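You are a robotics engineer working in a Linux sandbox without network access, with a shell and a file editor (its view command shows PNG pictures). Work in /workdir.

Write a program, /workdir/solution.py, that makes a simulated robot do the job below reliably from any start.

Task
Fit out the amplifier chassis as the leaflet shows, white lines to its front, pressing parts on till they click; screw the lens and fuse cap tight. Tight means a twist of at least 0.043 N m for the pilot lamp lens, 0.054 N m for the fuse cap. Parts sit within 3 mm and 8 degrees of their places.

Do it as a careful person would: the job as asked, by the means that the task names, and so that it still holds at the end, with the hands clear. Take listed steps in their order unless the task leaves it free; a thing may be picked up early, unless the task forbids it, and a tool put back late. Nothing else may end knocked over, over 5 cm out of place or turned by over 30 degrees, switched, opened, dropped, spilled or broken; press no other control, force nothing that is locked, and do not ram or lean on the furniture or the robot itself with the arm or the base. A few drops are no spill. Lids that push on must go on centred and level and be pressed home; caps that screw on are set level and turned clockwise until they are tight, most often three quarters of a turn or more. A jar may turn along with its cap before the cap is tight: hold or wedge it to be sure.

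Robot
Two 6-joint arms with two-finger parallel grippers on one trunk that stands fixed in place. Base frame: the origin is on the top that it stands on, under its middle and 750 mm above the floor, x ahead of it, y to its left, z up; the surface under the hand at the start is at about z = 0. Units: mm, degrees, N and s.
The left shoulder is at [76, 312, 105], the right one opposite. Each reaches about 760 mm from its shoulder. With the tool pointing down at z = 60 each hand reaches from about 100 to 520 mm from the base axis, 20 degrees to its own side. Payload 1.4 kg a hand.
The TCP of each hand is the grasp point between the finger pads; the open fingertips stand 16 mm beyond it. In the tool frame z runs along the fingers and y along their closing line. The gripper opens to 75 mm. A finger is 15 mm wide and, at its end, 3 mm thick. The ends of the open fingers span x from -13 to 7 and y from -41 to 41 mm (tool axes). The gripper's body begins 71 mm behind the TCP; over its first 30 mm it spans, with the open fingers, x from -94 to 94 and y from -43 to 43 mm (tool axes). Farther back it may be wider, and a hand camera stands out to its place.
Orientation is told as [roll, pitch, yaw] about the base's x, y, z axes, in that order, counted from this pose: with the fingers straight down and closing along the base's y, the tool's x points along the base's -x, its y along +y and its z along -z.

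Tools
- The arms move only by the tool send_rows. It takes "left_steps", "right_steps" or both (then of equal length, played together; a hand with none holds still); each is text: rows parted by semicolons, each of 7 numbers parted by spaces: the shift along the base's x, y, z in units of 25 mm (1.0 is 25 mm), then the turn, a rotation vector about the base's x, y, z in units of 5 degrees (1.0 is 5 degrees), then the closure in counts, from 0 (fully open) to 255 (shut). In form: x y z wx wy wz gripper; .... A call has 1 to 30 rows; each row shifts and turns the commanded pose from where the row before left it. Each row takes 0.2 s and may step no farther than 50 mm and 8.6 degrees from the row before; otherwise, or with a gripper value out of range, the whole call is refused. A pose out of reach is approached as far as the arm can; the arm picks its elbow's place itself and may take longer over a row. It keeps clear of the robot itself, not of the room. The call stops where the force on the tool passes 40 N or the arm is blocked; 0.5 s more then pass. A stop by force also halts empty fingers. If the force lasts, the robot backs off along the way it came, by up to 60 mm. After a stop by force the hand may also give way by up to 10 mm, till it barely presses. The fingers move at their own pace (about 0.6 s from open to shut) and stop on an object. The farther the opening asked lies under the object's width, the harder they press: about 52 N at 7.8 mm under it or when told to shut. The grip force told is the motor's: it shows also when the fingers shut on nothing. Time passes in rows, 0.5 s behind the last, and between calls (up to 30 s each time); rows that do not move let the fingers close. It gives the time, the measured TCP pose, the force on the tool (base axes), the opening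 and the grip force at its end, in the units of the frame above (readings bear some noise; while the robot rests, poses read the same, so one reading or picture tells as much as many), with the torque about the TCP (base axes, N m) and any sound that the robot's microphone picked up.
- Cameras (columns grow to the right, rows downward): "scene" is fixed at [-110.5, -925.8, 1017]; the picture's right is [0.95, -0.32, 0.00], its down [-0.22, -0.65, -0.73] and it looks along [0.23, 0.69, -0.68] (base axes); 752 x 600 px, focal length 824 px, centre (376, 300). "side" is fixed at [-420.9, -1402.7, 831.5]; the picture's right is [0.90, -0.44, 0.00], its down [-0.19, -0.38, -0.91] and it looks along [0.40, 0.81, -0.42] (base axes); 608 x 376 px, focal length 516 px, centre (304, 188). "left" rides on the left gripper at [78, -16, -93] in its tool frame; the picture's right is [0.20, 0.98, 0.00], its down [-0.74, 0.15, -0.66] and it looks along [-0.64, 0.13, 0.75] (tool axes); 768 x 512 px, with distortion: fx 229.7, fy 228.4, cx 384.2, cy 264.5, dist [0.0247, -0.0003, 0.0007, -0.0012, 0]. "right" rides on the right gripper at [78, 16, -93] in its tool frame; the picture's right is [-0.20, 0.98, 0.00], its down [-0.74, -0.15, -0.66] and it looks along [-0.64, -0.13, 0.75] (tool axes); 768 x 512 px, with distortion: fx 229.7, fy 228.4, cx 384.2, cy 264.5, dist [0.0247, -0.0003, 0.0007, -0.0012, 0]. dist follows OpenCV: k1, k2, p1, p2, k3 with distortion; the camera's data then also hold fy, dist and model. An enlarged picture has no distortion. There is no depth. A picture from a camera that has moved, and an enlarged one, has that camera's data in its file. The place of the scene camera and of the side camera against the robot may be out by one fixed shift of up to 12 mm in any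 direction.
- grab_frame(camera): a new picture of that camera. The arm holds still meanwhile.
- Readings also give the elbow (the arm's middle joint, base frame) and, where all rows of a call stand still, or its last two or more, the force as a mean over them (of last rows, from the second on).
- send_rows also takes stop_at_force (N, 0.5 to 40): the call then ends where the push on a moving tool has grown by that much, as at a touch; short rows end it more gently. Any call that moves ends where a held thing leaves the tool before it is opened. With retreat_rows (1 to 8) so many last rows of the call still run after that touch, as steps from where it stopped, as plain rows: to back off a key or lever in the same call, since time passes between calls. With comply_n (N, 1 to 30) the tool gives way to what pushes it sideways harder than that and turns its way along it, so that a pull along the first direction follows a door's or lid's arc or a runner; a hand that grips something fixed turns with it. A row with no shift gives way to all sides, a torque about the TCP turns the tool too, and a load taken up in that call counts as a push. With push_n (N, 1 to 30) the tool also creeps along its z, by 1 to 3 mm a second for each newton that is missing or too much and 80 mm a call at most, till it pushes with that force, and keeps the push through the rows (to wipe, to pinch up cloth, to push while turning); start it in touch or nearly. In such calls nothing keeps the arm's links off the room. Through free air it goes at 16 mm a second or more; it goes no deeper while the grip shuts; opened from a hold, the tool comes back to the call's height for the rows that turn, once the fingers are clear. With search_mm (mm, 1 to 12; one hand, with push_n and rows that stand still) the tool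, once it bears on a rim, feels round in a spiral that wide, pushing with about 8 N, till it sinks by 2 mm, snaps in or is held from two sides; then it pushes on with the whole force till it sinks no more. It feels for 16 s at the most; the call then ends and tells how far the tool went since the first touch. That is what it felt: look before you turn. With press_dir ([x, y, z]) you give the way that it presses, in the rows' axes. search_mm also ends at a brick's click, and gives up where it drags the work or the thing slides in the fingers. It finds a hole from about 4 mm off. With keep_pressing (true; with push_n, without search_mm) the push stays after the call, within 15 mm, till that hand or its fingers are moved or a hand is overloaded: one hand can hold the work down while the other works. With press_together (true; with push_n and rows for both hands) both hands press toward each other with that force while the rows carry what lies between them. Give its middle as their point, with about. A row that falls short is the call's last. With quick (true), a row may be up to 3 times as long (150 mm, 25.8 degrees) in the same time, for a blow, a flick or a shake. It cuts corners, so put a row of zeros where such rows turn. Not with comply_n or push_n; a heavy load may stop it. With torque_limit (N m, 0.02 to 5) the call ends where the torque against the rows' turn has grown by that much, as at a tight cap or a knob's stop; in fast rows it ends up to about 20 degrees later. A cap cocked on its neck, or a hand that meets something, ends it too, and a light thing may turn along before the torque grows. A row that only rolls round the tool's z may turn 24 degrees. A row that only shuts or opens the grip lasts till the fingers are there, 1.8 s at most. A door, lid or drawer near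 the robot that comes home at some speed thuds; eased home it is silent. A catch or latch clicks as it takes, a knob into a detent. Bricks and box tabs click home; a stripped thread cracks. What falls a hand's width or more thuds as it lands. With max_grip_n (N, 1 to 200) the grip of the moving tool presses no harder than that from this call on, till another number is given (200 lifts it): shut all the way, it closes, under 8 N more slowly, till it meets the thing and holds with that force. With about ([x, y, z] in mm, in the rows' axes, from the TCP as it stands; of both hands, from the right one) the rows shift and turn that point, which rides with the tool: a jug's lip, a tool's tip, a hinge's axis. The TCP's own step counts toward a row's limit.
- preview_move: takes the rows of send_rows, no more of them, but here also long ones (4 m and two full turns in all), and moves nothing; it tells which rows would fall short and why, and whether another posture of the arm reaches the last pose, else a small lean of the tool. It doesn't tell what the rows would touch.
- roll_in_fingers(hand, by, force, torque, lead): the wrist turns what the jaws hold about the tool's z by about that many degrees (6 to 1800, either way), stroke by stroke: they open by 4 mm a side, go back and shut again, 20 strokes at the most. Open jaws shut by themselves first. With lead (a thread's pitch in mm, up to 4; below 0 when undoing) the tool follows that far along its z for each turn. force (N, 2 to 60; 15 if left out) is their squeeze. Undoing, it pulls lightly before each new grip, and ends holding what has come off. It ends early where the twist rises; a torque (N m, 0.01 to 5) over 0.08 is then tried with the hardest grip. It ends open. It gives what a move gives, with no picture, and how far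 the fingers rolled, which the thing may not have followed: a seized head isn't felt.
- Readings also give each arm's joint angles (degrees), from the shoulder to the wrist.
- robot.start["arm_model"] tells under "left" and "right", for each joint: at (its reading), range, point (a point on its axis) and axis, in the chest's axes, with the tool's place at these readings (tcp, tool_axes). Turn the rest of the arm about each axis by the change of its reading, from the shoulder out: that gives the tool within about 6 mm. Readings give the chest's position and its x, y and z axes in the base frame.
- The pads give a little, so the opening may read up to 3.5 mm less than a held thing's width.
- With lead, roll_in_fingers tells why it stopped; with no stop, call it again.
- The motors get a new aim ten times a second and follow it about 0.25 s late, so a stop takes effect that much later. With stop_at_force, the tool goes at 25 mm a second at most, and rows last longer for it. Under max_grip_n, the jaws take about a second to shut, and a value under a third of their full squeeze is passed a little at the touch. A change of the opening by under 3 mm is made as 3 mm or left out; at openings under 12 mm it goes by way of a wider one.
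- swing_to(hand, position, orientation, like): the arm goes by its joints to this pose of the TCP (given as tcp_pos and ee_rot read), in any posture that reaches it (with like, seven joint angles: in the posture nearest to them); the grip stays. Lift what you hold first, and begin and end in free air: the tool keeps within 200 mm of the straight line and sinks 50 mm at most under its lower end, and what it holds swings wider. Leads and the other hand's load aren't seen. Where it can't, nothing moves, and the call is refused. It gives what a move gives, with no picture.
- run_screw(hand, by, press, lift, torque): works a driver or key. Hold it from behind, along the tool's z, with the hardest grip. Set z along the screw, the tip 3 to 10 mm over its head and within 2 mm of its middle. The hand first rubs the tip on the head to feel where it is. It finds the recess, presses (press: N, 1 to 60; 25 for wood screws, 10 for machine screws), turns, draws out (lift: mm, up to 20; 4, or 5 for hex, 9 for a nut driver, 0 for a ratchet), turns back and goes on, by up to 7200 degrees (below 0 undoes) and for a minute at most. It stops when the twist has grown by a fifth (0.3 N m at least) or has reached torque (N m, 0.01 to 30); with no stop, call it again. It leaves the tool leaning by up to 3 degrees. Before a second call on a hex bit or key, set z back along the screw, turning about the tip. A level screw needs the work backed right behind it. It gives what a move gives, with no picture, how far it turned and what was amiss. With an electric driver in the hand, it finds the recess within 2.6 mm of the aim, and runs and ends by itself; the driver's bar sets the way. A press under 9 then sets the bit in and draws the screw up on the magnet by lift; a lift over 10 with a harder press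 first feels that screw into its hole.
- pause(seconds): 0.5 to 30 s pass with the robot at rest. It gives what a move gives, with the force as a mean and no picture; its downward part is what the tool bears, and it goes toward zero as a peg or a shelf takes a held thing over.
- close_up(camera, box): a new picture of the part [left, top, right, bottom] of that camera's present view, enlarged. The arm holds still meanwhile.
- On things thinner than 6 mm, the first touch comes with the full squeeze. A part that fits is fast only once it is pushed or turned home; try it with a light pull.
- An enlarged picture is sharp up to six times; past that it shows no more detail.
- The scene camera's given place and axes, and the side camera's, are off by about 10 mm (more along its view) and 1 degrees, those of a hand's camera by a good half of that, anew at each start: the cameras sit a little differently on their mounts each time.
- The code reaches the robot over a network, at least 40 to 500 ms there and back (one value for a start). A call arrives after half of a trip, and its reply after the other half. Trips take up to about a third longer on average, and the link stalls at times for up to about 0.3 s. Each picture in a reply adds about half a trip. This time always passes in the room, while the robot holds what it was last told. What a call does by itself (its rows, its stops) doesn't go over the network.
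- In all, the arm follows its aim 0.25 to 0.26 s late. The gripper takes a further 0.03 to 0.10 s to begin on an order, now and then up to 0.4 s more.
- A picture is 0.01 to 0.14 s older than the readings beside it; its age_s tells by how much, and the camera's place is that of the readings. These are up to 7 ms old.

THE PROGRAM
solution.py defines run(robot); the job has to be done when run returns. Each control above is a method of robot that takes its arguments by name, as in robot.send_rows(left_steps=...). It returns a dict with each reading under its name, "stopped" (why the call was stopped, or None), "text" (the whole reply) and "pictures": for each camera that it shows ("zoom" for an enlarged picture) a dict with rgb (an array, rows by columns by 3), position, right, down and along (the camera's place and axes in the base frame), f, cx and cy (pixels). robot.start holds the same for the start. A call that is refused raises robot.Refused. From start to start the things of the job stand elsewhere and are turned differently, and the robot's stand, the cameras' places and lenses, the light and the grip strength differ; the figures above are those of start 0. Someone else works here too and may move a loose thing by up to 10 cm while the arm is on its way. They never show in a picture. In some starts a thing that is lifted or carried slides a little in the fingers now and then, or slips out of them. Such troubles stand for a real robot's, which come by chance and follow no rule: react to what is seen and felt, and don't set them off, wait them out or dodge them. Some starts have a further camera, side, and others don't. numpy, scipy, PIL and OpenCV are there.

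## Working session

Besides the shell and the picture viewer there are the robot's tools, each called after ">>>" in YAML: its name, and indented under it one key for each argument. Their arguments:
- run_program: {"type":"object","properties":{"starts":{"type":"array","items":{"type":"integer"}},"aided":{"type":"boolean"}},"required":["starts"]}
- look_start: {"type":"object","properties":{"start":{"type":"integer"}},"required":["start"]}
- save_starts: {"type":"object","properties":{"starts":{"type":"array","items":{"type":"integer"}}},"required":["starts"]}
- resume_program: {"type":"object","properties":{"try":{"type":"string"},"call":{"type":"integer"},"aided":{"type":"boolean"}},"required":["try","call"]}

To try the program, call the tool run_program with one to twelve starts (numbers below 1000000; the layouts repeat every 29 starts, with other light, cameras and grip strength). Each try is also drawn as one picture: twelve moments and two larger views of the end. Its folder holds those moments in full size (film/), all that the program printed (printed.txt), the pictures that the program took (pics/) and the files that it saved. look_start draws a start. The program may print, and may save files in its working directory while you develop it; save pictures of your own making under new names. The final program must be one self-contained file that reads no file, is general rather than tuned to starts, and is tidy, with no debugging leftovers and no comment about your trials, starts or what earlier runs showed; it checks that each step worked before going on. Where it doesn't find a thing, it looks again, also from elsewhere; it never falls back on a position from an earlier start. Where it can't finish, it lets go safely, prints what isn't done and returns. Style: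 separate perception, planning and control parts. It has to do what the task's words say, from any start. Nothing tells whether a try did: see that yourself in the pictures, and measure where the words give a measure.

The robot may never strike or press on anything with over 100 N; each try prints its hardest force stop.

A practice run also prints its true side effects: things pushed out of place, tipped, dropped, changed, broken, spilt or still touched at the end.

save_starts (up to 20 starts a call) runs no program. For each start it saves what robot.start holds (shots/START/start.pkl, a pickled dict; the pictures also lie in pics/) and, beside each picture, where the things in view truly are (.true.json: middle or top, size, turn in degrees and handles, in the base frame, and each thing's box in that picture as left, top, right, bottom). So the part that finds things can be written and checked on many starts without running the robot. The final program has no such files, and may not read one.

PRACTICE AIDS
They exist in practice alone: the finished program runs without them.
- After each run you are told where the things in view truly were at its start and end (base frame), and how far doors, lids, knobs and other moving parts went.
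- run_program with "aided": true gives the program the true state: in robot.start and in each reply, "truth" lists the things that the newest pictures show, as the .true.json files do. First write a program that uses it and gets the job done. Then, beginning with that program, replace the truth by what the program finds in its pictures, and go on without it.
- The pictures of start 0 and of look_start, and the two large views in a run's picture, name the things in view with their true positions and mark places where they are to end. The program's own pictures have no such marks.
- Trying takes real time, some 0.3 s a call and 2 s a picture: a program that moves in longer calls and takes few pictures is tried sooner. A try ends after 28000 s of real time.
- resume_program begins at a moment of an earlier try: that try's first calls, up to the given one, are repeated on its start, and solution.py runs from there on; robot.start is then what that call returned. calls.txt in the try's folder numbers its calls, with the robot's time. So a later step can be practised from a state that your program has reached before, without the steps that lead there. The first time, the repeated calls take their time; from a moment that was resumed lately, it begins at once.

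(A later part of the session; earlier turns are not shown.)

```bash
cd /workdir; cat src/d_scan.py src/e_find.py
```

```text
# ======================================================================================
# Perception: how well a part in a given pose explains a picture
# ======================================================================================

# Mean and spread of warmth (log red/blue), greenness and log brightness; then the share of
# places where what lies behind or round it shows instead.
COLOURS = {
    "mat": ((-0.33, 0.04, 4.3), (0.09, 0.04, 0.7), 0), "table": ((0.16, 0.03, 4.8), (0.11, 0.04, 0.65), 0),
    "wood": ((0.62, 0.08, 4.4), (0.2, 0.05, 0.7), 0), "strip": ((0.9, -0.4, 3.8), (0.3, 0.15, 0.6), 0),
    "steel": ((0.05, 0.02, 4.6), (0.13, 0.04, 0.65), 0.3), "metal": ((0.1, 0.02, 4.9), (0.12, 0.04, 0.5), 0.1),
    "black": ((0.12, 0.02, 3.4), (0.11, 0.05, 0.4), 0.03), "hole": ((0.0, 0.02, 3.1), (0.2, 0.05, 0.5), 0.2),
    "anode": ((0.06, 0.02, 4.3), (0.11, 0.04, 0.4), 0.05), "mica": ((0.12, 0.02, 4.8), (0.13, 0.04, 0.45), 0.2),
    "mirror": ((0.1, 0.02, 4.3), (0.25, 0.05, 0.7), 0.4), "pins": ((0.1, 0.02, 4.2), (0.15, 0.05, 0.6), 0.4),
    "red": ((1.25, -0.55, 3.9), (0.3, 0.16, 0.5), 0.02), "blue": ((-1.05, -0.2, 4.1), (0.3, 0.1, 0.55), 0.02),
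    "amber": ((1.35, 0.08, 4.3), (0.35, 0.12, 0.5), 0.02)}
MATERIALS = list(COLOURS)


class Probes:
    """Points on a kind of part, in axes that turn with the viewer: x toward it, z along the part.

    Patches tell the colour that is to be expected, edges a line along their tangent. Their weights,
    area and length as seen, are tabled by the angle between the part's axis and the viewer."""

    STEP = 5.0

    def __init__(self, kind):
        self.heights = np.array([0.0] + [h + 1e-3 * i for i, (h, _, _) in enumerate(kind.outline)])
        self.radii = np.array([0.0] + [r for _, r, _ in kind.outline])
        angles = np.radians(np.arange(0, 181, self.STEP))
        self.ways = np.column_stack([np.sin(angles), 0 * angles, np.cos(angles)])
        patches, edges = [], []
        corners = [(0.0, 0.0, None)] + kind.outline
        for (h0, r0, _), (h1, r1, material) in zip(corners[:-1], corners[1:]):
            length = math.hypot(h1 - h0, r1 - r0)
            count = math.ceil(length / 7)
            for t in (np.arange(count) + 0.5) / count:
                h, r = h0 + t * (h1 - h0), r0 + t * (r1 - r0)
                for u in map(level, range(18, 360, 36)):
                    normal = (u * (h1 - h0) - EZ * (r1 - r0)) / length
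                    patches.append((r * u + h * EZ, normal, 0.63 * r * length / count, MATERIALS.index(material)))
            edges += self._sides(h0, r0, h1, r1, 1.0, (1, 0.5, 0) if material == "pins" else (1,))
            if r1 > 0 and (material != "pins") and length > 1.5:
                edges += self._rim(h1, r1, 1.0)
        if kind.glass:
            low, high, r = kind.glass
            edges += self._sides(low, r, high, r, 0.6, (1,)) + self._rim(low, r, 0.4)
        points, normals, areas, materials = map(np.array, zip(*patches))
        weights = np.maximum(self.ways @ normals.T, 0) * areas * self._visible(points)
        used = weights.max(0) > 1
        self.patches, self.patch_weights, self.materials = self._padded(points[used]), weights[:, used].astype(np.float32), materials[used]
        points, tangents, lengths = map(np.array, zip(*edges))
        weights = np.sqrt(1.0001 - (self.ways @ tangents.T) ** 2) * lengths * self._visible(points)
        self.edges, self.edge_weights, self.tangents = self._padded(points), weights.astype(np.float32), tangents.astype(np.float32)

    @staticmethod
    def _padded(points):
        return np.column_stack([points, np.ones(len(points))]).astype(np.float32)

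    @staticmethod
    def _rim(h, r, strength):
        count = 8 if r < 7 else 14
        return [(r * u + h * EZ, cross(EZ, u), strength * 2 * math.pi * r / count) for u in map(level, np.arange(count) * 360 / count)]

    @staticmethod
    def _sides(h0, r0, h1, r1, strength, shares):
        if h1 - h0 < 2 or r0 - r1 > h1 - h0:
            return []
        count = math.ceil((h1 - h0) / 6)
        outs = {(math.sqrt(1 - s * s), sign * s, 0) for s in shares for sign in (1, -1)}
        return [((r0 + t * (r1 - r0)) * vec(*u) + (h0 + t * (h1 - h0)) * EZ, unit((r1 - r0) * vec(*u) + (h1 - h0) * EZ), strength * (h1 - h0) / count)
                for t in (np.arange(count) + 0.5) / count for u in sorted(outs)]

    def _visible(self, points):
        steps = np.geomspace(0.6, 90, 50)[:, None, None]
        seen = []
        for way in self.ways:
            p = points + steps * way
            seen.append(np.all(np.hypot(p[..., 0], p[..., 1]) > np.interp(p[..., 2], self.heights, self.radii, -1, -1) - 0.3, 0))
        return np.array(seen)


probes_of = functools.lru_cache(maxsize=None)(Probes)


def thin_edges(view):
    """One pixel wide edges, as the cosine and sine of twice their direction, fading where they are weak."""
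    smooth = np.log(view.blurred(1.1) + 14.0)
    gx, gy = (cv2.Sobel(smooth, -1, dx, 1 - dx, scale=0.125) for dx in (1, 0))
    mean = np.full((1, 3), 1 / 3, np.float32)
    a, b = cv2.transform(gy * gy - gx * gx, mean), cv2.transform(-2 * gx * gy, mean)
    power = np.hypot(a, b) + 1e-9
    nx, ny = cv2.polarToCart(None, cv2.phase(-a, -b) / 2)
    x, y = np.meshgrid(np.arange(view.width, dtype=np.float32), np.arange(view.height, dtype=np.float32))
    beside = np.maximum(*[cv2.remap(power, x + s * nx, y + s * ny, cv2.INTER_LINEAR) for s in (1, -1)])
    strength = (power > beside) * np.clip(np.log(power / 0.012 ** 2) / 3.2, 0, 1) / power
    return a * strength, b * strength


class Scan:
    """A picture made ready for finding parts at about a distance, against the room that is known."""

    CELL = 4
    BLURS = (2.4, 1.0, 0.4)

    def __init__(self, view, room, distance):
        self.view, self.scale = view, view.f[0] / distance
        self.size = (view.width // self.CELL, view.height // self.CELL)
        grid = (np.stack(np.meshgrid(*map(np.arange, self.size)), -1).reshape(-1, 2) + 0.5) * self.CELL
        solid, depth = (a.reshape(self.size[::-1]) for a in room.cast(view.eye, view.rays(grid)))
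        self.behind = np.array([MATERIALS.index(s.material) if s.material in COLOURS else -1 for s in room.solids])[solid]
        self.depth = depth.astype(np.float32)
        self.free = np.pad(np.ones(np.subtract(self.size[::-1], 2), np.float32), 1)
        self.cover(view.hand, 0.8)
        self.colour_maps = self._colour_maps()
        self.edge_maps = self._edge_maps()

    def cover(self, balls, spare=0.0):
        """Leaves out what these balls (x, y, z, radius) hide."""
        view = self.view
        c = apply(inv(view.T), balls[:, :3])
        for centre, ahead, radius in zip(view.pixels_of(c), c, balls[:, 3]):
            if ahead[2] > 0.5 * norm(ahead) > radius:
                size = (radius + spare) * view.f[0] * norm(ahead) / ahead[2] ** 2
                cv2.circle(self.free, tuple(int(v) for v in centre / self.CELL), round(size / self.CELL), 0, -1)

    def _colour_maps(self):
        """For each material, how much better it explains each place than the room behind does."""
        r, g, b = np.log(cv2.resize(self.view.rgb, self.size, interpolation=cv2.INTER_AREA).astype(np.float32) + 8).transpose(2, 0, 1)
        colour = np.stack([r - b, g - (r + b) / 2, (r + g + b) / 3], -1)
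        mat = (self.behind == 0) & (self.free > 0) & (colour[..., 0] < -0.12)
        if mat.sum() > 500:
            colour[..., :2] -= np.clip(np.median(colour[mat], 0) - COLOURS["mat"][0], -0.12, 0.12)[:2]
        odds = np.array([(1 + np.sum(((colour - np.float32(mean)) / np.float32(spread)) ** 2, -1) / 5) ** -4 / np.prod(spread)
                         for mean, spread, _ in COLOURS.values()])
        room = np.take_along_axis(odds, np.maximum(self.behind, 0)[None], 0)[0]
        room = np.where(self.behind < 0, 0.5 * odds[MATERIALS.index("table")] + 0.3 * odds[MATERIALS.index("black")] + 6, room) + 0.5
        shares = np.float32([share for _, _, share in COLOURS.values()])[:, None, None]
        return (np.clip(np.log((1 - shares) * (odds + 0.5) / room + shares), -2.5, 2.5) * self.free).astype(np.float32).reshape(-1, self.size[0])

    def _edge_maps(self):
        free = cv2.resize(self.free, (self.view.width, self.view.height))
        a, b = thin_edges(self.view)
        thin, maps = cv2.merge([a * free, b * free]), []
        for blur in self.BLURS:
            sigma = max(0.9, blur * self.scale)
            shrink = 2 ** int(min(2, math.log2(max(1, sigma / 1.2))))
            small = cv2.resize(thin, None, fx=1 / shrink, fy=1 / shrink, interpolation=cv2.INTER_AREA)
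            field = cv2.GaussianBlur(small, (0, 0), sigma / shrink) * (2.5 * sigma)
            field /= np.maximum(1, np.hypot(field[..., :1], field[..., 1:]) ** 0.7)
            maps.append((shrink, field))
        return maps

    def _look(self, points, frames):
        """The pixels of probes, their own directions, and whether nothing known hides them."""
        c = points @ frames
        n = c[..., :2] / np.maximum(c[..., 2:], 5)
        pixels = n * np.float32(self.view.f) + np.float32(self.view.centre)
        cells = np.clip(pixels / self.CELL - 0.5, 0, np.float32(self.size) - 1)
        reach = c[..., 2] * np.sqrt(1 + n[..., 0] ** 2 + n[..., 1] ** 2)
        seen = cv2.remap(self.free, cells, None, cv2.INTER_NEAREST) * (cv2.remap(self.depth, cells, None, cv2.INTER_NEAREST) > reach - 6)
        return pixels, cells, n, seen

    def worth(self, spots):
        """How well the picture shows what is round each spot; zero if it does not."""
        seen = self.whiteness(spots[:, None] + 25 * np.array([EX, -EX, EY, -EY, 0 * EX]))[1]
        return seen[:, 4] * seen.mean(1) ** 3 * unit(self.view.eye - spots)[:, 2] / np.linalg.norm(self.view.eye - spots, axis=1)

    def evidence(self, kind, middles, axes, sharpness):
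        """For many poses of a part: how much the picture speaks for each, and the share of its surface
        and the length of its edges that are in sight."""
        probes, view = probes_of(kind), self.view
        toward = unit(view.eye - middles)
        row = np.rint(np.degrees(np.arccos(np.clip(np.sum(axes * toward, 1), -1, 1))) / probes.STEP).astype(int)
        side = unit(np.cross(axes, toward + 1e-6 * EX))
        frames = np.float32(np.stack([np.cross(side, axes), side, axes, middles - axes * kind.length / 2 - view.eye], 1) @ view.T[:3, :3])
        _, cells, _, seen = self._look(probes.patches, frames)
        cells[..., 1] += probes.materials * self.size[1]
        weights = probes.patch_weights[row]
        colours = np.sum(cv2.remap(self.colour_maps, cells, None, cv2.INTER_LINEAR) * seen * weights, 1)
        shown = np.sum(seen * weights, 1) / weights.sum(1)
        pixels, _, n, seen = self._look(probes.edges, frames)
        t = probes.tangents @ frames[:, :3]
        dx, dy = t[..., 0] - n[..., 0] * t[..., 2], t[..., 1] - n[..., 1] * t[..., 2]
        shrink, field = self.edge_maps[sharpness]
        found = cv2.remap(field, pixels / shrink - 0.5, None, cv2.INTER_LINEAR)
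        along = (found[..., 0] * (dx * dx - dy * dy) + found[..., 1] * 2 * dx * dy) / (dx * dx + dy * dy + 1e-6)
        lengths = seen * probes.edge_weights[row]
        lines = np.sum((along - (0.3, 0.22, 0.15)[sharpness]) * lengths, 1)
        return lines + (0.08, 0.06, 0.03)[sharpness] * colours, shown, lengths.sum(1)

    def whiteness(self, points):
        """The logarithm of the weakest colour at points, and whether they are in sight."""
        local = np.float32(apply(inv(self.view.T), points.reshape(len(points), -1, 3)))
        pixels, _, _, seen = self._look(local, np.eye(3, dtype=np.float32))
        white = np.log(self.view.sample(pixels, self.view.rgb).min(-1) + 10.0)
        return white.reshape(points.shape[:-1]), seen.reshape(points.shape[:-1])


# ======================================================================================
# Perception: finding the parts, their exact poses and their white lines
# ======================================================================================


CONVINCING = 0.31


class Ground:
    """The height of what a part can rest on, all over the bench."""

    CORNER, SIZE = vec(-260, -640), (520, 1280)

    def __init__(self):
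        x, y = np.meshgrid(*[corner + 0.5 + np.arange(size) for corner, size in zip(self.CORNER, self.SIZE)], indexing="ij")
        self.map = np.zeros(self.SIZE, np.float32)
        for solid in floors() + fixtures():
            dx, dy = np.abs(x - solid.T[0, 3]), np.abs(y - solid.T[1, 3])
            over = np.hypot(dx, dy) < solid.half[0] if solid.round else (dx < solid.half[0]) & (dy < solid.half[1])
            self.map[over] = np.maximum(self.map[over], solid.T[2, 3] + solid.half[2])
        self.furniture = Room(furniture())
        for holes, radius in ((BIG_HOLES, 12.5), (SMALL_HOLES, 8.5), ([FUSE_STAND], 6.0)):
            for hole in holes:
                self.map[np.hypot(x - hole[0], y - hole[1]) < radius] = MAT_TOP

    def under(self, points):
        cells = np.clip(points[..., :2] - self.CORNER, 0, np.subtract(self.SIZE, 1)).astype(int)
        return self.map[cells[..., 0], cells[..., 1]]

    def gap(self, kind, middles, axes):
        """How far each pose of a part hangs over the ground; below zero it is sunk in."""
        down = unit(axes * axes[:, 2:] - EZ + 1e-4 * EX)
        points = hull_of(kind) @ np.stack([down, np.cross(axes, down), axes], 1) + middles[:, None]
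        return (points[..., 2] - self.under(points)).min(1)


@functools.lru_cache(maxsize=None)
def hull_of(kind):
    """Points on a part's surface, counted from its middle."""
    rings = [(h, r) for h, r, _ in kind.outline if r > 0.55 * kind.radius or h == 0]
    if kind.glass:
        rings += [(h, kind.glass[2]) for h in np.linspace(*kind.glass[:2], 5)]
    rings += [((h0 + h1) / 2 + d, r0) for (h0, r0, _), (h1, r1, _) in zip(kind.outline, kind.outline[1:]) if h1 - h0 > 40 for d in (-15, 0, 15)]
    return np.array([r * level(a) + (h - kind.length / 2) * EZ for h, r in rings for a in (0, 60, -60, 180)])


def support_for(kind, middles, axes, scans, sharpness):
    """How much the pictures speak for each pose, per picture that shows it."""
    total, shown, _ = np.sum([scan.evidence(kind, middles, axes, sharpness) for scan in scans], 0)
    return total / (shown + 0.4)


def likeness(part, scans):
    """How much the pictures speak for a part, per millimetre of its edges; over CONVINCING it is there."""
    total, _, length = np.sum([scan.evidence(part.kind, part.middle[None], part.axis[None], 1) for scan in scans], 0)
    return float(total[0] / (length[0] + 25))


def refine(part, scans, ground, shift, lean, sharpnesses, draws=120):
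    """A resting part, moved by about this shift and lean to where it fits the pictures best."""
    kind, middle, R = part.kind, part.middle, part.T[:3, :3]
    for sharpness in sharpnesses:
        def poses(changes):
            return middle + changes[:, :3], unit(R[:, 2] + changes[:, 3:] @ R[:, :2].T)

        def score(changes):
            middles, axes = poses(changes)
            gap = ground.gap(kind, middles, axes)
            return support_for(kind, middles, axes, scans, sharpness) - 0.25 * kind.length * np.log(1 + (gap / 2) ** 2)

        change, fit = best_guess(score, np.diag(vec(shift, shift, shift / 2, *np.radians([lean, lean]))), 2 * draws, 4, draws)
        (middle,), (axis,) = poses(change[None])
        R, shift, lean = frame_on_axis(axis, R[:, 0]), shift * 0.4, lean * 0.4
    return placed(kind, middle, axis, R[:, 0], fit)


def settled(part, scans, ground, shift, lean, sharpnesses, draws=120):
    """Like refine, but a part is taken to stand quite upright unless the pictures clearly deny it."""
    free = refine(part, scans, ground, shift, lean, sharpnesses, draws)
    if free.tilt > 25:
        return free
    top = free.at(0.8 * free.kind.length)
    upright = placed(part.kind, top - 0.3 * part.kind.length * EZ, EZ, free.T[:3, 0])
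    upright = refine(upright, scans, ground, max(shift / 2, free.tilt / 8), 0, sharpnesses, draws // 2)
    upright.score *= 1.15
    return max(free, upright, key=lambda p: p.score)


def rough_poses(kind, spots, ground):
    """Every way that a part may stand, lean or lie over these spots, as middles and axes."""
    axes = [EZ] + [level(a) for a in range(0, 360, 20 if kind.length > 30 else 30)]
    axes += [unit(level(a) + steep * EZ) for steep in (1, 2.6) for a in range(0, 360, 45)] if kind.pins[0] else [-EZ]
    axes = np.repeat(axes, len(spots), 0)
    middles = np.resize(spots, axes.shape)
    feet = middles - axes * kind.length * 0.4
    level_with = np.where(axes[:, 2] > 0.1, ground.under(feet), np.minimum(ground.under(middles), (ground.under(feet) + ground.under(2 * middles - feet)) / 2 + 5))
    middles[:, 2] = level_with + np.abs(axes[:, 2]) * kind.length / 2 + np.hypot(axes[:, 0], axes[:, 1]) * kind.radius * (1 - 0.6 * axes[:, 2])
    return middles, axes


def square(middle, half):
    return middle[0] - half, middle[0] + half, middle[1] - half, middle[1] + half


def candidates(kind, count, areas, scans, ground):
    """The most likely poses of a kind of part at so many places within areas, fitted to the pictures."""
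    spots = np.array([(x, y, 10.0) for x0, x1, y0, y1 in areas for x in np.arange(x0, x1, 4.5) for y in np.arange(y0, y1, 4.5)])
    spots[:, 2] += ground.under(spots)
    spots = spots[ground.furniture.distances(spots).min(1) > 0]
    worth = np.array([scan.worth(spots) for scan in scans]) if len(spots) else np.zeros((len(scans), 0))
    middles, axes = [], []
    for i, scan in enumerate(scans):
        own = spots[(worth.argmax(0) == i) & (worth[i] > 0)]
        if len(own):
            m, a = rough_poses(kind, own, ground)
            score = np.concatenate([scan.evidence(kind, m[k:k + 1500], a[k:k + 1500], 0)[0] for k in range(0, len(m), 1500)])
            best = np.argsort(-score)[:len(score) // 40 + 20]
            middles.append(m[best])
            axes.append(a[best])
    if not middles:
        return []
    middles, axes = np.concatenate(middles), np.concatenate(axes)
    score = support_for(kind, middles, axes, scans, 0)
    found = []
    for _ in range(count):
        if score.max() < 5:
            break
        near = np.linalg.norm(middles - middles[score.argmax()], axis=1) < 9 + 0.25 * kind.length
        local, tried = score * near, []
        while len(tried) < 4 and local.max() > 0.45 * score.max():
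            k = local.argmax()
            tried.append(refine(placed(kind, middles[k], axes[k]), scans, ground, 3.5, 10 * (axes[k, 2] < 1), [0], 40))
            local[axes @ axes[k] > 0.75] = 0
        found += [settled(part, scans, ground, 1.6, 5, [1], 60) for part in sorted(tried, key=lambda p: -p.score)[:2]]
        score[near] = 0
    return found


def overlap(a, b):
    """How deep two parts are sunk into each other."""
    balls = a.balls()
    return float((balls[:, 3] - Room(b.solids()).distances(balls[:, :3]).min(1)).max())


def find_parts(wanted, areas, scans, ground, known=()):
    """Up to the wanted number of each kind of part within areas, other than the known ones.

    The most convincing is taken first, and what it hides no longer speaks for any other."""
    options = [part for kind, count in wanted.items() if count for part in candidates(kind, count + 3, areas, scans, ground)]
    found = []
    while True:
        options = [part for part in options if sum(other.kind is part.kind for other in found) < wanted[part.kind]
                   and ground.furniture.distances(part.middle[None]).min() > 0.4 * part.kind.radius
                   and all(overlap(part, other) < 5 for other in found[-1:] or known)]
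        merits = [likeness(part, scans) for part in options]
        merits = [part.score * min(merit, 0.8) * (merit > CONVINCING) for part, merit in zip(options, merits)]
        if max(merits, default=0) < 8:
            return found
        part = settled(options[np.argmax(merits)], scans, ground, 1.2, 3, (1, 2), 80)
        find_line(part, scans)
        found.append(part)
        for scan in scans:
            scan.cover(part.balls())


def find_again(part, scan, ground):
    """Brings a resting part's pose up to date from a close picture; False if it is not there."""
    kind = part.kind
    options = [settled(part, [scan], ground, 2.5, 4, (0, 1), 80)]
    if likeness(options[0], [scan]) < 0.6:
        options += candidates(kind, 1, [square(part.middle, 27.1)], [scan], ground)
    best = max(options, key=lambda option: option.score)
    if not kind.pins[0]:
        reverse = settled(placed(kind, best.middle, -best.axis), [scan], ground, 1.2, 2, (1,), 50)
        best = reverse if reverse.score > best.score + 4 else best
    if likeness(best, [scan]) < CONVINCING:
        return False
    best = settled(best, [scan], ground, 0.8, 2, (2,), 80)
    part.line_seen &= norm(best.middle - part.middle) < 4
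    part.T = pose(frame_on_axis(best.axis, part.T[:3, 0]), best.T[:3, 3])
    find_line(part, [scan])
    return True


def find_in_hand(part, tool, scan):
    """Brings a held part's pose up to date from a picture; gives whether it has clearly slid."""
    kind, R = part.kind, tool[:3, :3]
    to_middle = (part.middle - apply(tool, 6 * EZ)) @ part.axis
    pivot, leans = part.middle - to_middle * part.axis, np.array([cross(R[:, 1], part.axis), R[:, 1]])

    def fit(spread, sharpnesses, start):
        def poses(changes):
            axes = unit(part.axis + np.radians(changes[:, 3:]) @ leans)
            return pivot + changes[:, :3] @ R.T + to_middle * axes, axes

        def score(changes):
            return scan.evidence(kind, *poses(changes), sharpness)[0] - 2 * np.sum((changes / spread) ** 2, 1)

        for step, sharpness in enumerate(sharpnesses):
            start = start + best_guess(lambda c: score(start + c), np.diag(spread) * 0.4 ** step, 300, 4, 100)[0]
        (middle,), (axis,) = poses(start[None])
        return placed(kind, middle, axis, part.T[:3, 0], float(score(start[None])[0]))

    kept = fit(vec(1.2, 0.4, 0.9, 1.6, 0.6), (1, 2), np.zeros(5))
    moved = fit(vec(5, 0.4, 7, 9, 0.6), (0, 1, 2), np.zeros(5))
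    slid = moved.score > kept.score + 0.25 * max(kept.score, 40)
    part.T = (moved if slid else kept).T
    find_line(part, [scan])
    return slid


def find_on_seat(part, scan):
    """Whether a picture shows a part on its seat, where it is thought to be; looks for its white line there."""
    def score(shifts):
        return scan.evidence(part.kind, part.middle + shifts, np.tile(EZ, (len(shifts), 1)), 1)[0]

    seen = Part(part.kind, shifted(part.T, best_guess(score, np.diag(vec(1.2, 1.2, 0.6)), 150, 3, 60)[0]))
    find_line(seen, [scan])
    if seen.line_seen:
        part.T[:3, :3] = seen.T[:3, :3]
    return likeness(seen, [scan]) > CONVINCING


def line_evidence(part, scan, angles, shifts):
    """For the white line at each angle round a part (rows) and shifted aside (columns):
    how strongly it shows there, and how well that place is seen."""
    R = part.T[:3, :3]
    out = np.array([R @ level(a) for a in angles])[:, None, None, None]
    aside = np.cross(part.axis, out)
    total = weight = 0.0
    for (h0, r0), (h1, r1), width, contrast in part.kind.line:
        heights, radii = (np.linspace(a, b, 7)[:, None, None] for a, b in ((h0, h1), (r0, r1)))
        across = width * vec(-1.15, -0.33, 0.33, 1.15)[:, None] + shifts[:, None, None, None] * (h0 == h1)
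        on_side = float(h0 != h1)
        points = part.T[:3, 3] + heights * part.axis + (radii - on_side * across ** 2 / (2 * r1)) * out + across * aside
        normals = unit(out + across / r1 * aside) if on_side else part.axis
        white, seen = scan.whiteness(points)
        facing = np.sum(unit(scan.view.eye - points) * normals, -1)
        sight = (seen * np.clip((facing - 0.12) * 4, 0, 1)).min(-1) * min(1.0, contrast) ** 0.5
        ridge = np.clip((white[..., 1:3].mean(-1) - white[..., ::3].max(-1)) / contrast, -0.3, 2.0)
        total, weight = total + np.mean(ridge * sight, -1), weight + sight.mean(-1)
    return total, weight


def find_line(part, scans):
    """Turns a part's x to its white line if the pictures show it, else to the side that they show least."""
    if not part.kind.line:
        return
    angles, shifts = np.arange(0, 360, 1.5), np.linspace(-0.8, 0.8, 9)
    total, weight = np.sum([line_evidence(part, scan, angles, shifts) for scan in scans], 0)
    strength = ndimage.gaussian_filter1d(total / (weight + 0.15), 1.5, axis=0, mode="wrap") - 0.12 * shifts ** 2
    sight = weight[:, 4]
    if strength.max() > 0.5:
        part.T, part.line_seen = part.T @ pose(rot(EZ * angles[strength.max(1).argmax()])), True
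    elif sight[0] > 0.5 or not part.line_seen:
        likely = ndimage.gaussian_filter1d(np.exp(-6 * sight) * (2 + np.cos(np.radians(angles))), 20, mode="wrap")
        part.T, part.line_seen = part.T @ pose(rot(EZ * angles[likely.argmax()])), False
```

```bash
cd /workdir; cat src/c_register.py
```

```text
# ======================================================================================
# Perception: where a camera stands, from the edges of the chassis, the racks and the mat
# ======================================================================================

BRIGHTER = unit(vec(1, 1, 1))


class Edges:
    """Points on edges, each with its tangent and the change of colour across it."""

    def __init__(self, points, tangents, colours):
        self.points, self.tangents = points, unit(tangents)
        self.colours = np.broadcast_to(unit(colours), points.shape)

    def __len__(self):
        return len(self.points)

    def __getitem__(self, chosen):
        return Edges(self.points[chosen], self.tangents[chosen], self.colours[chosen])

    @staticmethod
    def joined(parts):
        return Edges(*[np.concatenate([getattr(e, name) for e in parts]) for name in ("points", "tangents", "colours")])

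    @staticmethod
    def circle(centre, radius, outward, count=20):
        a = np.linspace(0, 2 * math.pi, count, endpoint=False)
        u = np.column_stack([np.cos(a), np.sin(a), 0 * a])
        return Edges(centre + radius * u, np.cross(EZ, u), outward)

    @staticmethod
    def line(corners, rightward, spacing):
        parts = []
        for a, b in zip(corners[:-1], corners[1:]):
            count = max(1, round(norm(b - a) / spacing))
            points = a + np.outer((np.arange(count) + 0.5) / count, b - a)
            parts.append(Edges(points, np.tile(b - a, (count, 1)), rightward))
        return Edges.joined(parts)

    @staticmethod
    def rectangle(outline, z, outward, spacing):
        x0, x1, y0, y1 = outline
        corners = [vec(x, y, z) for x, y in ((x0, y0), (x1, y0), (x1, y1), (x0, y1), (x0, y0))]
        return Edges.line(corners, outward, spacing)

    def in_picture(self, view, T=None):
        """The edges' pixels and their normals there."""
        pixels = view.project(self.points, T)
        t = unit(view.project(self.points + 0.1 * self.tangents, T) - pixels)
        return pixels, np.column_stack([-t[:, 1], t[:, 0]])


def bench_edges():
    wood = vec(1, 0.7, 0.3)
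    parts = [Edges.rectangle(STRIP, CHASSIS_TOP + 0.4, vec(-0.6, 1, 1), 7),
             Edges.rectangle(MAT, MAT_TOP, vec(1, 0.3, -0.8), 9),
             Edges.rectangle(BIG_RACK, BIG_RACK_TOP + 0.3, -wood, 8),
             Edges.rectangle(SMALL_RACK, SMALL_RACK_TOP + 0.3, -wood, 7),
             Edges.circle(FUSE_HOLDER + 0.3 * EZ, 3.6, BRIGHTER, 10),
             Edges.circle(FUSE_HOLDER + 0.3 * EZ, 6.7, vec(1, 0.1, 0.1), 12)]
    ends = Edges.rectangle(CHASSIS, CHASSIS_TOP + 0.4, -BRIGHTER, 8)
    parts.append(ends[np.abs(ends.tangents[:, 0]) > 0.5])
    for p in OCTAL_SOCKETS:
        parts += [Edges.circle(p + 0.3 * EZ, 10.2, vec(1, 0.6, 0.5)), Edges.circle(p + 0.3 * EZ, 16.3, vec(0, 1, 1))]
    for p in NOVAL_SOCKETS:
        parts += [Edges.circle(p + 0.3 * EZ, 6.5, BRIGHTER, 16), Edges.circle(p + 0.3 * EZ, 10.6, -BRIGHTER, 16)]
    parts += [Edges.circle(p + 0.3 * EZ, 11.0, BRIGHTER, 16) for p in BIG_HOLES]
    parts += [Edges.circle(p + 0.3 * EZ, 7.3, BRIGHTER, 14) for p in SMALL_HOLES]
    return Edges.joined(parts)


def nudged(T, change):
    """T shifted by the first three numbers and turned about its own axes by the last three."""
    return pose(T[:3, :3] @ rot(change[3:]), T[:3, 3] + change[:3])


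def nudge_between(A, B):
    return np.concatenate([B[:3, 3] - A[:3, 3], cv2.Rodrigues(A[:3, :3].T @ B[:3, :3])[0].ravel() * 180 / math.pi])


def project_nudged(view, points, changes):
    """The pixels of the points for many small changes of the camera's pose."""
    R = view.T[:3, :3] @ Rotation.from_rotvec(changes[:, 3:], degrees=True).as_matrix()
    return view.pixels_of((points - view.eye - changes[:, None, :3]) @ R)


def best_guess(score, spread, first=2000, rounds=6, draws=400):
    """The vector near zero that scores best, by drawing ever closer round the best so far.

    spread is a square root of the covariance to begin with."""
    random = np.random.default_rng(0)
    guesses = random.normal(size=(first, len(spread))) @ spread.T
    guesses[0], kept = 0, draws // 20
    for step in range(rounds + 1):
        scores = np.concatenate([score(guesses[i:i + 210]) for i in range(0, len(guesses), 210)])
        best = guesses[np.argsort(-scores)[:kept]]
        noise = random.normal(size=(draws, len(spread))) @ spread.T * 0.55 ** (step + 1)
        guesses = np.concatenate([best, best[random.integers(0, kept, draws)] + noise])
    return best[0], float(scores.max())


def slopes(view, blur):
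    """The picture's relative change per pixel along its rows and its columns, as six channels."""
    smooth = view.blurred(blur) + 12.0
    return [cv2.Sobel(smooth, -1, dx, 1 - dx) / (8 * smooth) for dx in (1, 0)]


def edge_strength(view, gradient, pixels, normals, colours):
    across = view.sample(pixels, gradient[0]) * normals[:, :1] + view.sample(pixels, gradient[1]) * normals[:, 1:]
    return np.sum(across * colours, -1) * view.inside(pixels)


def nearest_edges(view, pixels, normals, colours, reach):
    """How far along each normal the edge truly lies, and how strong it is."""
    steps = np.arange(-reach - 1.5, reach + 1.51, 0.5)
    profile = view.sample(pixels[:, None] + steps[:, None] * normals[:, None], view.blurred())
    profile = np.einsum("nkc,nc->nk", profile, colours / (profile.mean(1) + 12.0))
    slope, steps = profile[:, 2:] - profile[:, :-2], steps[1:-1]
    k = np.argmax((slope * np.exp(-0.5 * (steps / reach) ** 2))[:, 1:-1], 1) + 1
    before, peak, after = (slope[np.arange(len(k)), k + d] for d in (-1, 0, 1))
    between = np.clip(0.5 * (before - after) / np.minimum(before - 2 * peak + after, -1e-6), -1, 1)
    return steps[k] + 0.5 * between, peak * (peak >= before) * (peak >= after)


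def edges_in_sight(view, edges, room):
    rise = unit(view.eye - edges.points)[:, 2]
    edges = edges[view.shows(edges.points, 4) & (rise > 0.45)]
    return edges[~room.hides(view.eye, edges.points)] if len(edges) else edges


def search_colours(view, spread):
    """Moves the camera to where the red strip and the blue mat fit the picture best."""
    grid = np.stack(np.meshgrid(np.arange(10.0, view.width, 13), np.arange(4.0, 200, 7)), -1).reshape(-1, 2)
    r, g, b = np.log(view.sample(grid, view.blurred()) + 8.0).T
    red, blue = np.clip((r - g - 0.35) * 4, -1, 1), np.clip((b - r - 0.22) * 5, -1, 1)
    rays = view.rays(grid) @ view.T[:3, :3]

    def score(changes):
        d = rays @ (view.T[:3, :3] @ Rotation.from_rotvec(changes[:, 3:], degrees=True).as_matrix()).transpose(0, 2, 1)
        eye = view.eye + changes[:, None, :3]

        def hits(outline, z):
            p = eye + d * ((z - eye[..., 2:]) / np.minimum(d[..., 2:], -0.05))
            return (p[..., 0] > outline[0]) & (p[..., 0] < outline[1]) & (p[..., 1] > outline[2]) & (p[..., 1] < outline[3])

        mat = hits(MAT, MAT_TOP) & ~hits(CHASSIS, CHASSIS_TOP) & ~hits(CHASSIS, MAT_TOP)
        mat &= ~hits(BIG_RACK, BIG_RACK_TOP) & ~hits(SMALL_RACK, SMALL_RACK_TOP)
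        return (2 * hits(STRIP, CHASSIS_TOP) @ red + mat @ blue) / len(grid)

    view.T = nudged(view.T, best_guess(score, spread, 3000, 7)[0])


def search_edges(view, edges, spread):
    """Moves the camera to where the edges fit the picture best."""
    gradient, normals = slopes(view, 1.8), edges.in_picture(view)[1]

    def score(changes):
        strength = edge_strength(view, gradient, project_nudged(view, edges.points, changes), normals, edges.colours)
        return np.tanh(strength / 0.08).mean(1)

    view.T = nudged(view.T, best_guess(score, spread)[0])


def fit_edges(view, edges, covariance, reaches):
    """Refines the camera's pose, starting from one with this covariance.

    Gives the information that the picture holds about the pose, and the share of edges that fit."""
    start, change, prior = view.T, np.zeros(6), np.linalg.inv(covariance)
    for reach in reaches:
        pixels, normals = edges.in_picture(view)
        offset, strength = nearest_edges(view, pixels, normals, edges.colours, reach)
        J = np.sum((project_nudged(view, edges.points, 0.01 * np.eye(6)) - pixels) * normals, -1).T / 0.01
        step = np.zeros(6)
        for _ in range(6):
            weight = (strength > 0.06) / (1 + ((offset - J @ step) / (reach / 5)) ** 2) / 0.7 ** 2
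            information = J.T @ (J * weight[:, None])
            step = np.linalg.solve(information + prior, J.T @ (weight * offset) - prior @ change)
        change += step
        view.T = nudged(start, change)
    return information, float(np.mean((strength > 0.06) & (np.abs(offset - J @ step) < 0.8)))


# ======================================================================================
# Perception: where each hand truly is. The joints' zeros, their sag, the arm's foot and the
# camera's mount are all a little off; pictures of the bench and of the fingertips tell how.
# ======================================================================================

CAMERA_AT = vec(78.0, 0.0, -93.0)
FINGERTIP = vec(7.0, 1.8, 15.0)
FINGER_OUTLINE = np.array([(-4, 0, 12.4), (-1.6, 0, 13.9), (6, 0, 14), (7.3, 0.6, 14.3), FINGERTIP, (7, 3, 14),
                           (7, 3.5, 11.8), (7, 4.4, 7), (7, 5.5, -0.3), (7, 6.3, -4.7)])


class Shot:
    """What is known of a hand picture: the joints, and the lens's pose on the tool as told."""

    def __init__(self, joints, play, lens):
        self.joints, self.play, self.lens = joints, play, lens
        self.T = self.weight = None


class ArmModel:
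    """Takes joint readings to the true poses of the tool and its camera in the bench frame."""

    ZERO, SAG, PLAY, FOOT, MOUNT = slice(0, 6), slice(6, 12), 12, slice(13, 19), slice(19, 25)
    SPREAD = vec(2, 2, 2, 2.5, 2.5, 4, 0.01, 0.15, 0.2, 0.5, 0.8, 0.8, 0.15, 40, 100, 5, 0.8, 0.8, 3, 4, 4, 4, 0.6, 0.6, 0.6)
    SCATTER = np.diag(vec(0.3, 0.3, 0.3, 0.08, 0.08, 0.08) ** 2)

    def __init__(self, kinematics, bench):
        self.kinematics, self.bench = kinematics, bench
        self.x, self.covariance = np.zeros(len(self.SPREAD)), np.diag(self.SPREAD ** 2)
        self.prior, self.pull = np.diag(self.SPREAD ** -2.0), np.zeros(len(self.SPREAD))
        self.shots, self.tips = [], []

    def _foot(self, x):
        base = self.kinematics.base
        return pose(rot(x[self.FOOT][3:]), base - self.bench + x[self.FOOT][:3]) @ pose(p=-base)

    def _mount(self, x):
        return nudged(pose(p=CAMERA_AT), x[self.MOUNT]) @ pose(p=-CAMERA_AT)

    def _errors(self, q, play, x):
        errors = x[self.ZERO] + x[self.SAG] * self.kinematics.loads(q)
        errors[0] -= x[self.PLAY] * play
        return errors

    def chain(self, q, play=0.0, x=None):
        x = self.x if x is None else x
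        points, T = self.kinematics.chain(q + self._errors(q, play, x))
        foot = self._foot(x)
        return apply(foot, points), foot @ T

    def tool(self, q, play=0.0):
        return self.chain(q, play)[1]

    def joints(self, T, play=0.0):
        """The readings at which the tool truly has this pose; not a number out of reach."""
        q = self.kinematics.inverse(inv(self._foot(self.x)) @ T)
        return q if np.isnan(q).any() else q - self._errors(q - self.x[self.ZERO], play, self.x)

    def rough_joints(self, poses):
        """The readings for many poses at once, leaving out the sag."""
        return self.kinematics.inverse(inv(self._foot(self.x)) @ poses) - self.x[self.ZERO]

    def on_bench(self, point):
        """A point of the robot's base frame in the bench frame."""
        return apply(self._foot(self.x), point)

    def lens(self, shot):
        """The true pose of a picture's lens in the tool frame."""
        return self._mount(self.x) @ shot.lens

    def camera(self, shot, x=None):
        x = self.x if x is None else x
        return self.chain(shot.joints, shot.play, x)[1] @ self._mount(x) @ shot.lens

    def doubt(self, shot):
        """The covariance of the camera's pose as it is reckoned from the joints."""
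        T = self.camera(shot)
        J = np.array([nudge_between(T, self.camera(shot, self.x + 0.01 * e)) for e in np.eye(len(self.x))]).T / 0.01
        return J @ self.covariance @ J.T + self.SCATTER

    def learn_view(self, shot, T, information):
        shot.T = T
        shot.weight = np.linalg.cholesky(np.linalg.inv(np.linalg.inv(information + 1e-4 * np.eye(6)) + self.SCATTER)).T
        if len(self.shots) >= 6:
            self._fold(self.shots.pop(0))
        self.shots.append(shot)
        self._fit()

    def learn_tips(self, lens, directions, points):
        """Takes the directions, in the lens's axes, in which these points of the tool were seen."""
        self.tips = [(lens, d, p) for d, p in zip(directions, points)]
        self._fit()

    def _misfit(self, x, shots, tips):
        parts = [s.weight @ nudge_between(s.T, self.camera(s, x)) for s in shots]
        for lens, direction, point in tips:
            parts.append((unit(apply(inv(self._mount(x) @ lens), point)) - direction) / 0.0015)
        return np.concatenate(parts)

    def _linearised(self, shots, tips):
        misfit = self._misfit(self.x, shots, tips)
        return misfit, np.array([self._misfit(self.x + 0.01 * e, shots, tips) - misfit for e in np.eye(len(self.x))]).T / 0.01

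    def _fold(self, shot):
        """Keeps what an old picture told, at half its weight, without keeping the picture."""
        misfit, J = self._linearised([shot], [])
        weight = 0.5 / np.sqrt(1 + (misfit / 2) ** 2)
        self.prior = self.prior + J.T @ (J * weight[:, None])
        self.pull = self.pull + J.T @ (weight * (J @ self.x - misfit))

    def _fit(self):
        for _ in range(4):
            misfit, J = self._linearised(self.shots, self.tips)
            step = np.zeros(len(self.x))
            for _ in range(5):
                weight = 1 / np.sqrt(1 + ((misfit + J @ step) / 2) ** 2)
                self.covariance = np.linalg.inv(J.T @ (J * weight[:, None]) + self.prior)
                step = -self.covariance @ (J.T @ (weight * misfit) + self.prior @ self.x - self.pull)
            self.x = self.x + step
            if np.abs(step / self.SPREAD).max() < 0.25:
                break


def locate_camera(model, shot, view, edges, room):
    """Finds the camera's pose from the bench's edges and lets the arm's model learn from it."""
    doubt = model.doubt(shot)
    view.T = model.camera(shot)
    if math.sqrt(doubt[1, 1]) > 30:
        search_colours(view, np.linalg.cholesky(doubt))
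        doubt = np.diag(vec(3, 3, 4, 1, 1, 1) ** 2)
    seen = edges_in_sight(view, edges, room)
    fewest = 20 if np.trace(doubt) < 6 else 40
    if len(seen) < fewest:
        return False
    middle = seen.points.mean(0)[None]
    sway = project_nudged(view, middle, np.linalg.cholesky(doubt).T) - view.project(middle)
    if norm(sway) > 2.0:
        search_edges(view, seen, 1.5 * np.linalg.cholesky(doubt))
        seen = edges_in_sight(view, edges, room)
    information, share = fit_edges(view, seen, 25 * doubt, (4, 3, 2, 2))
    if share < 0.45 or share * len(seen) < fewest:
        view.T = model.camera(shot)
        return False
    model.learn_view(shot, view.T, information)
    view.T = model.camera(shot)
    fit_edges(view, seen, 4 * model.SCATTER, (2, 2))
    return True


def place_again(model, view, edges, room):
    """Places an earlier picture by what the arm's model has learnt since."""
    view.T = model.camera(view.shot)
    if view.placed:
        fit_edges(view, edges_in_sight(view, edges, room), 4 * model.SCATTER, (2, 2))


def locate_fingertips(model, views, gap):
    """Finds the open fingers' outlines in pictures that share one lens, and lets the model learn from them."""
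    view, shot = views[0], views[0].shot
    gradients = [slopes(v, 1.2) for v in views]
    outlines = [(FINGER_OUTLINE + EY * gap / 2) * (1, side, 1) for side in (1, -1)]
    fingers = [Edges.line(outline[::-side], BRIGHTER, 0.7) for outline, side in zip(outlines, (1, -1))]

    def score(edges, T, shifts):
        pixels, normals = edges.in_picture(view, T)
        strength = np.array([edge_strength(view, g, pixels + shifts[:, None], normals, edges.colours) for g in gradients])
        return np.sqrt(np.maximum(np.tanh(strength / 0.08).mean(0), 0) + 0.01).mean(1)

    for reach in (80, 6):
        T, steps = model.lens(shot), np.arange(-reach, reach + 1, 2.0)
        shifts = np.stack(np.meshgrid(steps, steps), -1).reshape(-1, 2)
        maps = [np.array([score(edges, T, row) for row in np.split(shifts, len(steps))]) for edges in fingers]
        middle = shifts[np.argmax(sum(ndimage.maximum_filter(m, (9, 15)) for m in maps) + 0.1 * sum(maps))]
        near = np.all(np.abs(shifts - middle) <= (15, 9), 1)
        directions = []
        for edges, outline, fits in zip(fingers, outlines, maps):
            rough = shifts[np.argmax(fits.ravel() * near)]
            fine, fit = best_guess(lambda s: score(edges, T, rough + s), 1.5 * np.eye(2), 200, 2)
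            if fit < 0.5:
                return False
            directions.append(view.rays(view.project(outline[4], T) + rough + fine) @ view.T[:3, :3])
        model.learn_tips(shot.lens, directions, [outline[4] for outline in outlines])
    return True
```

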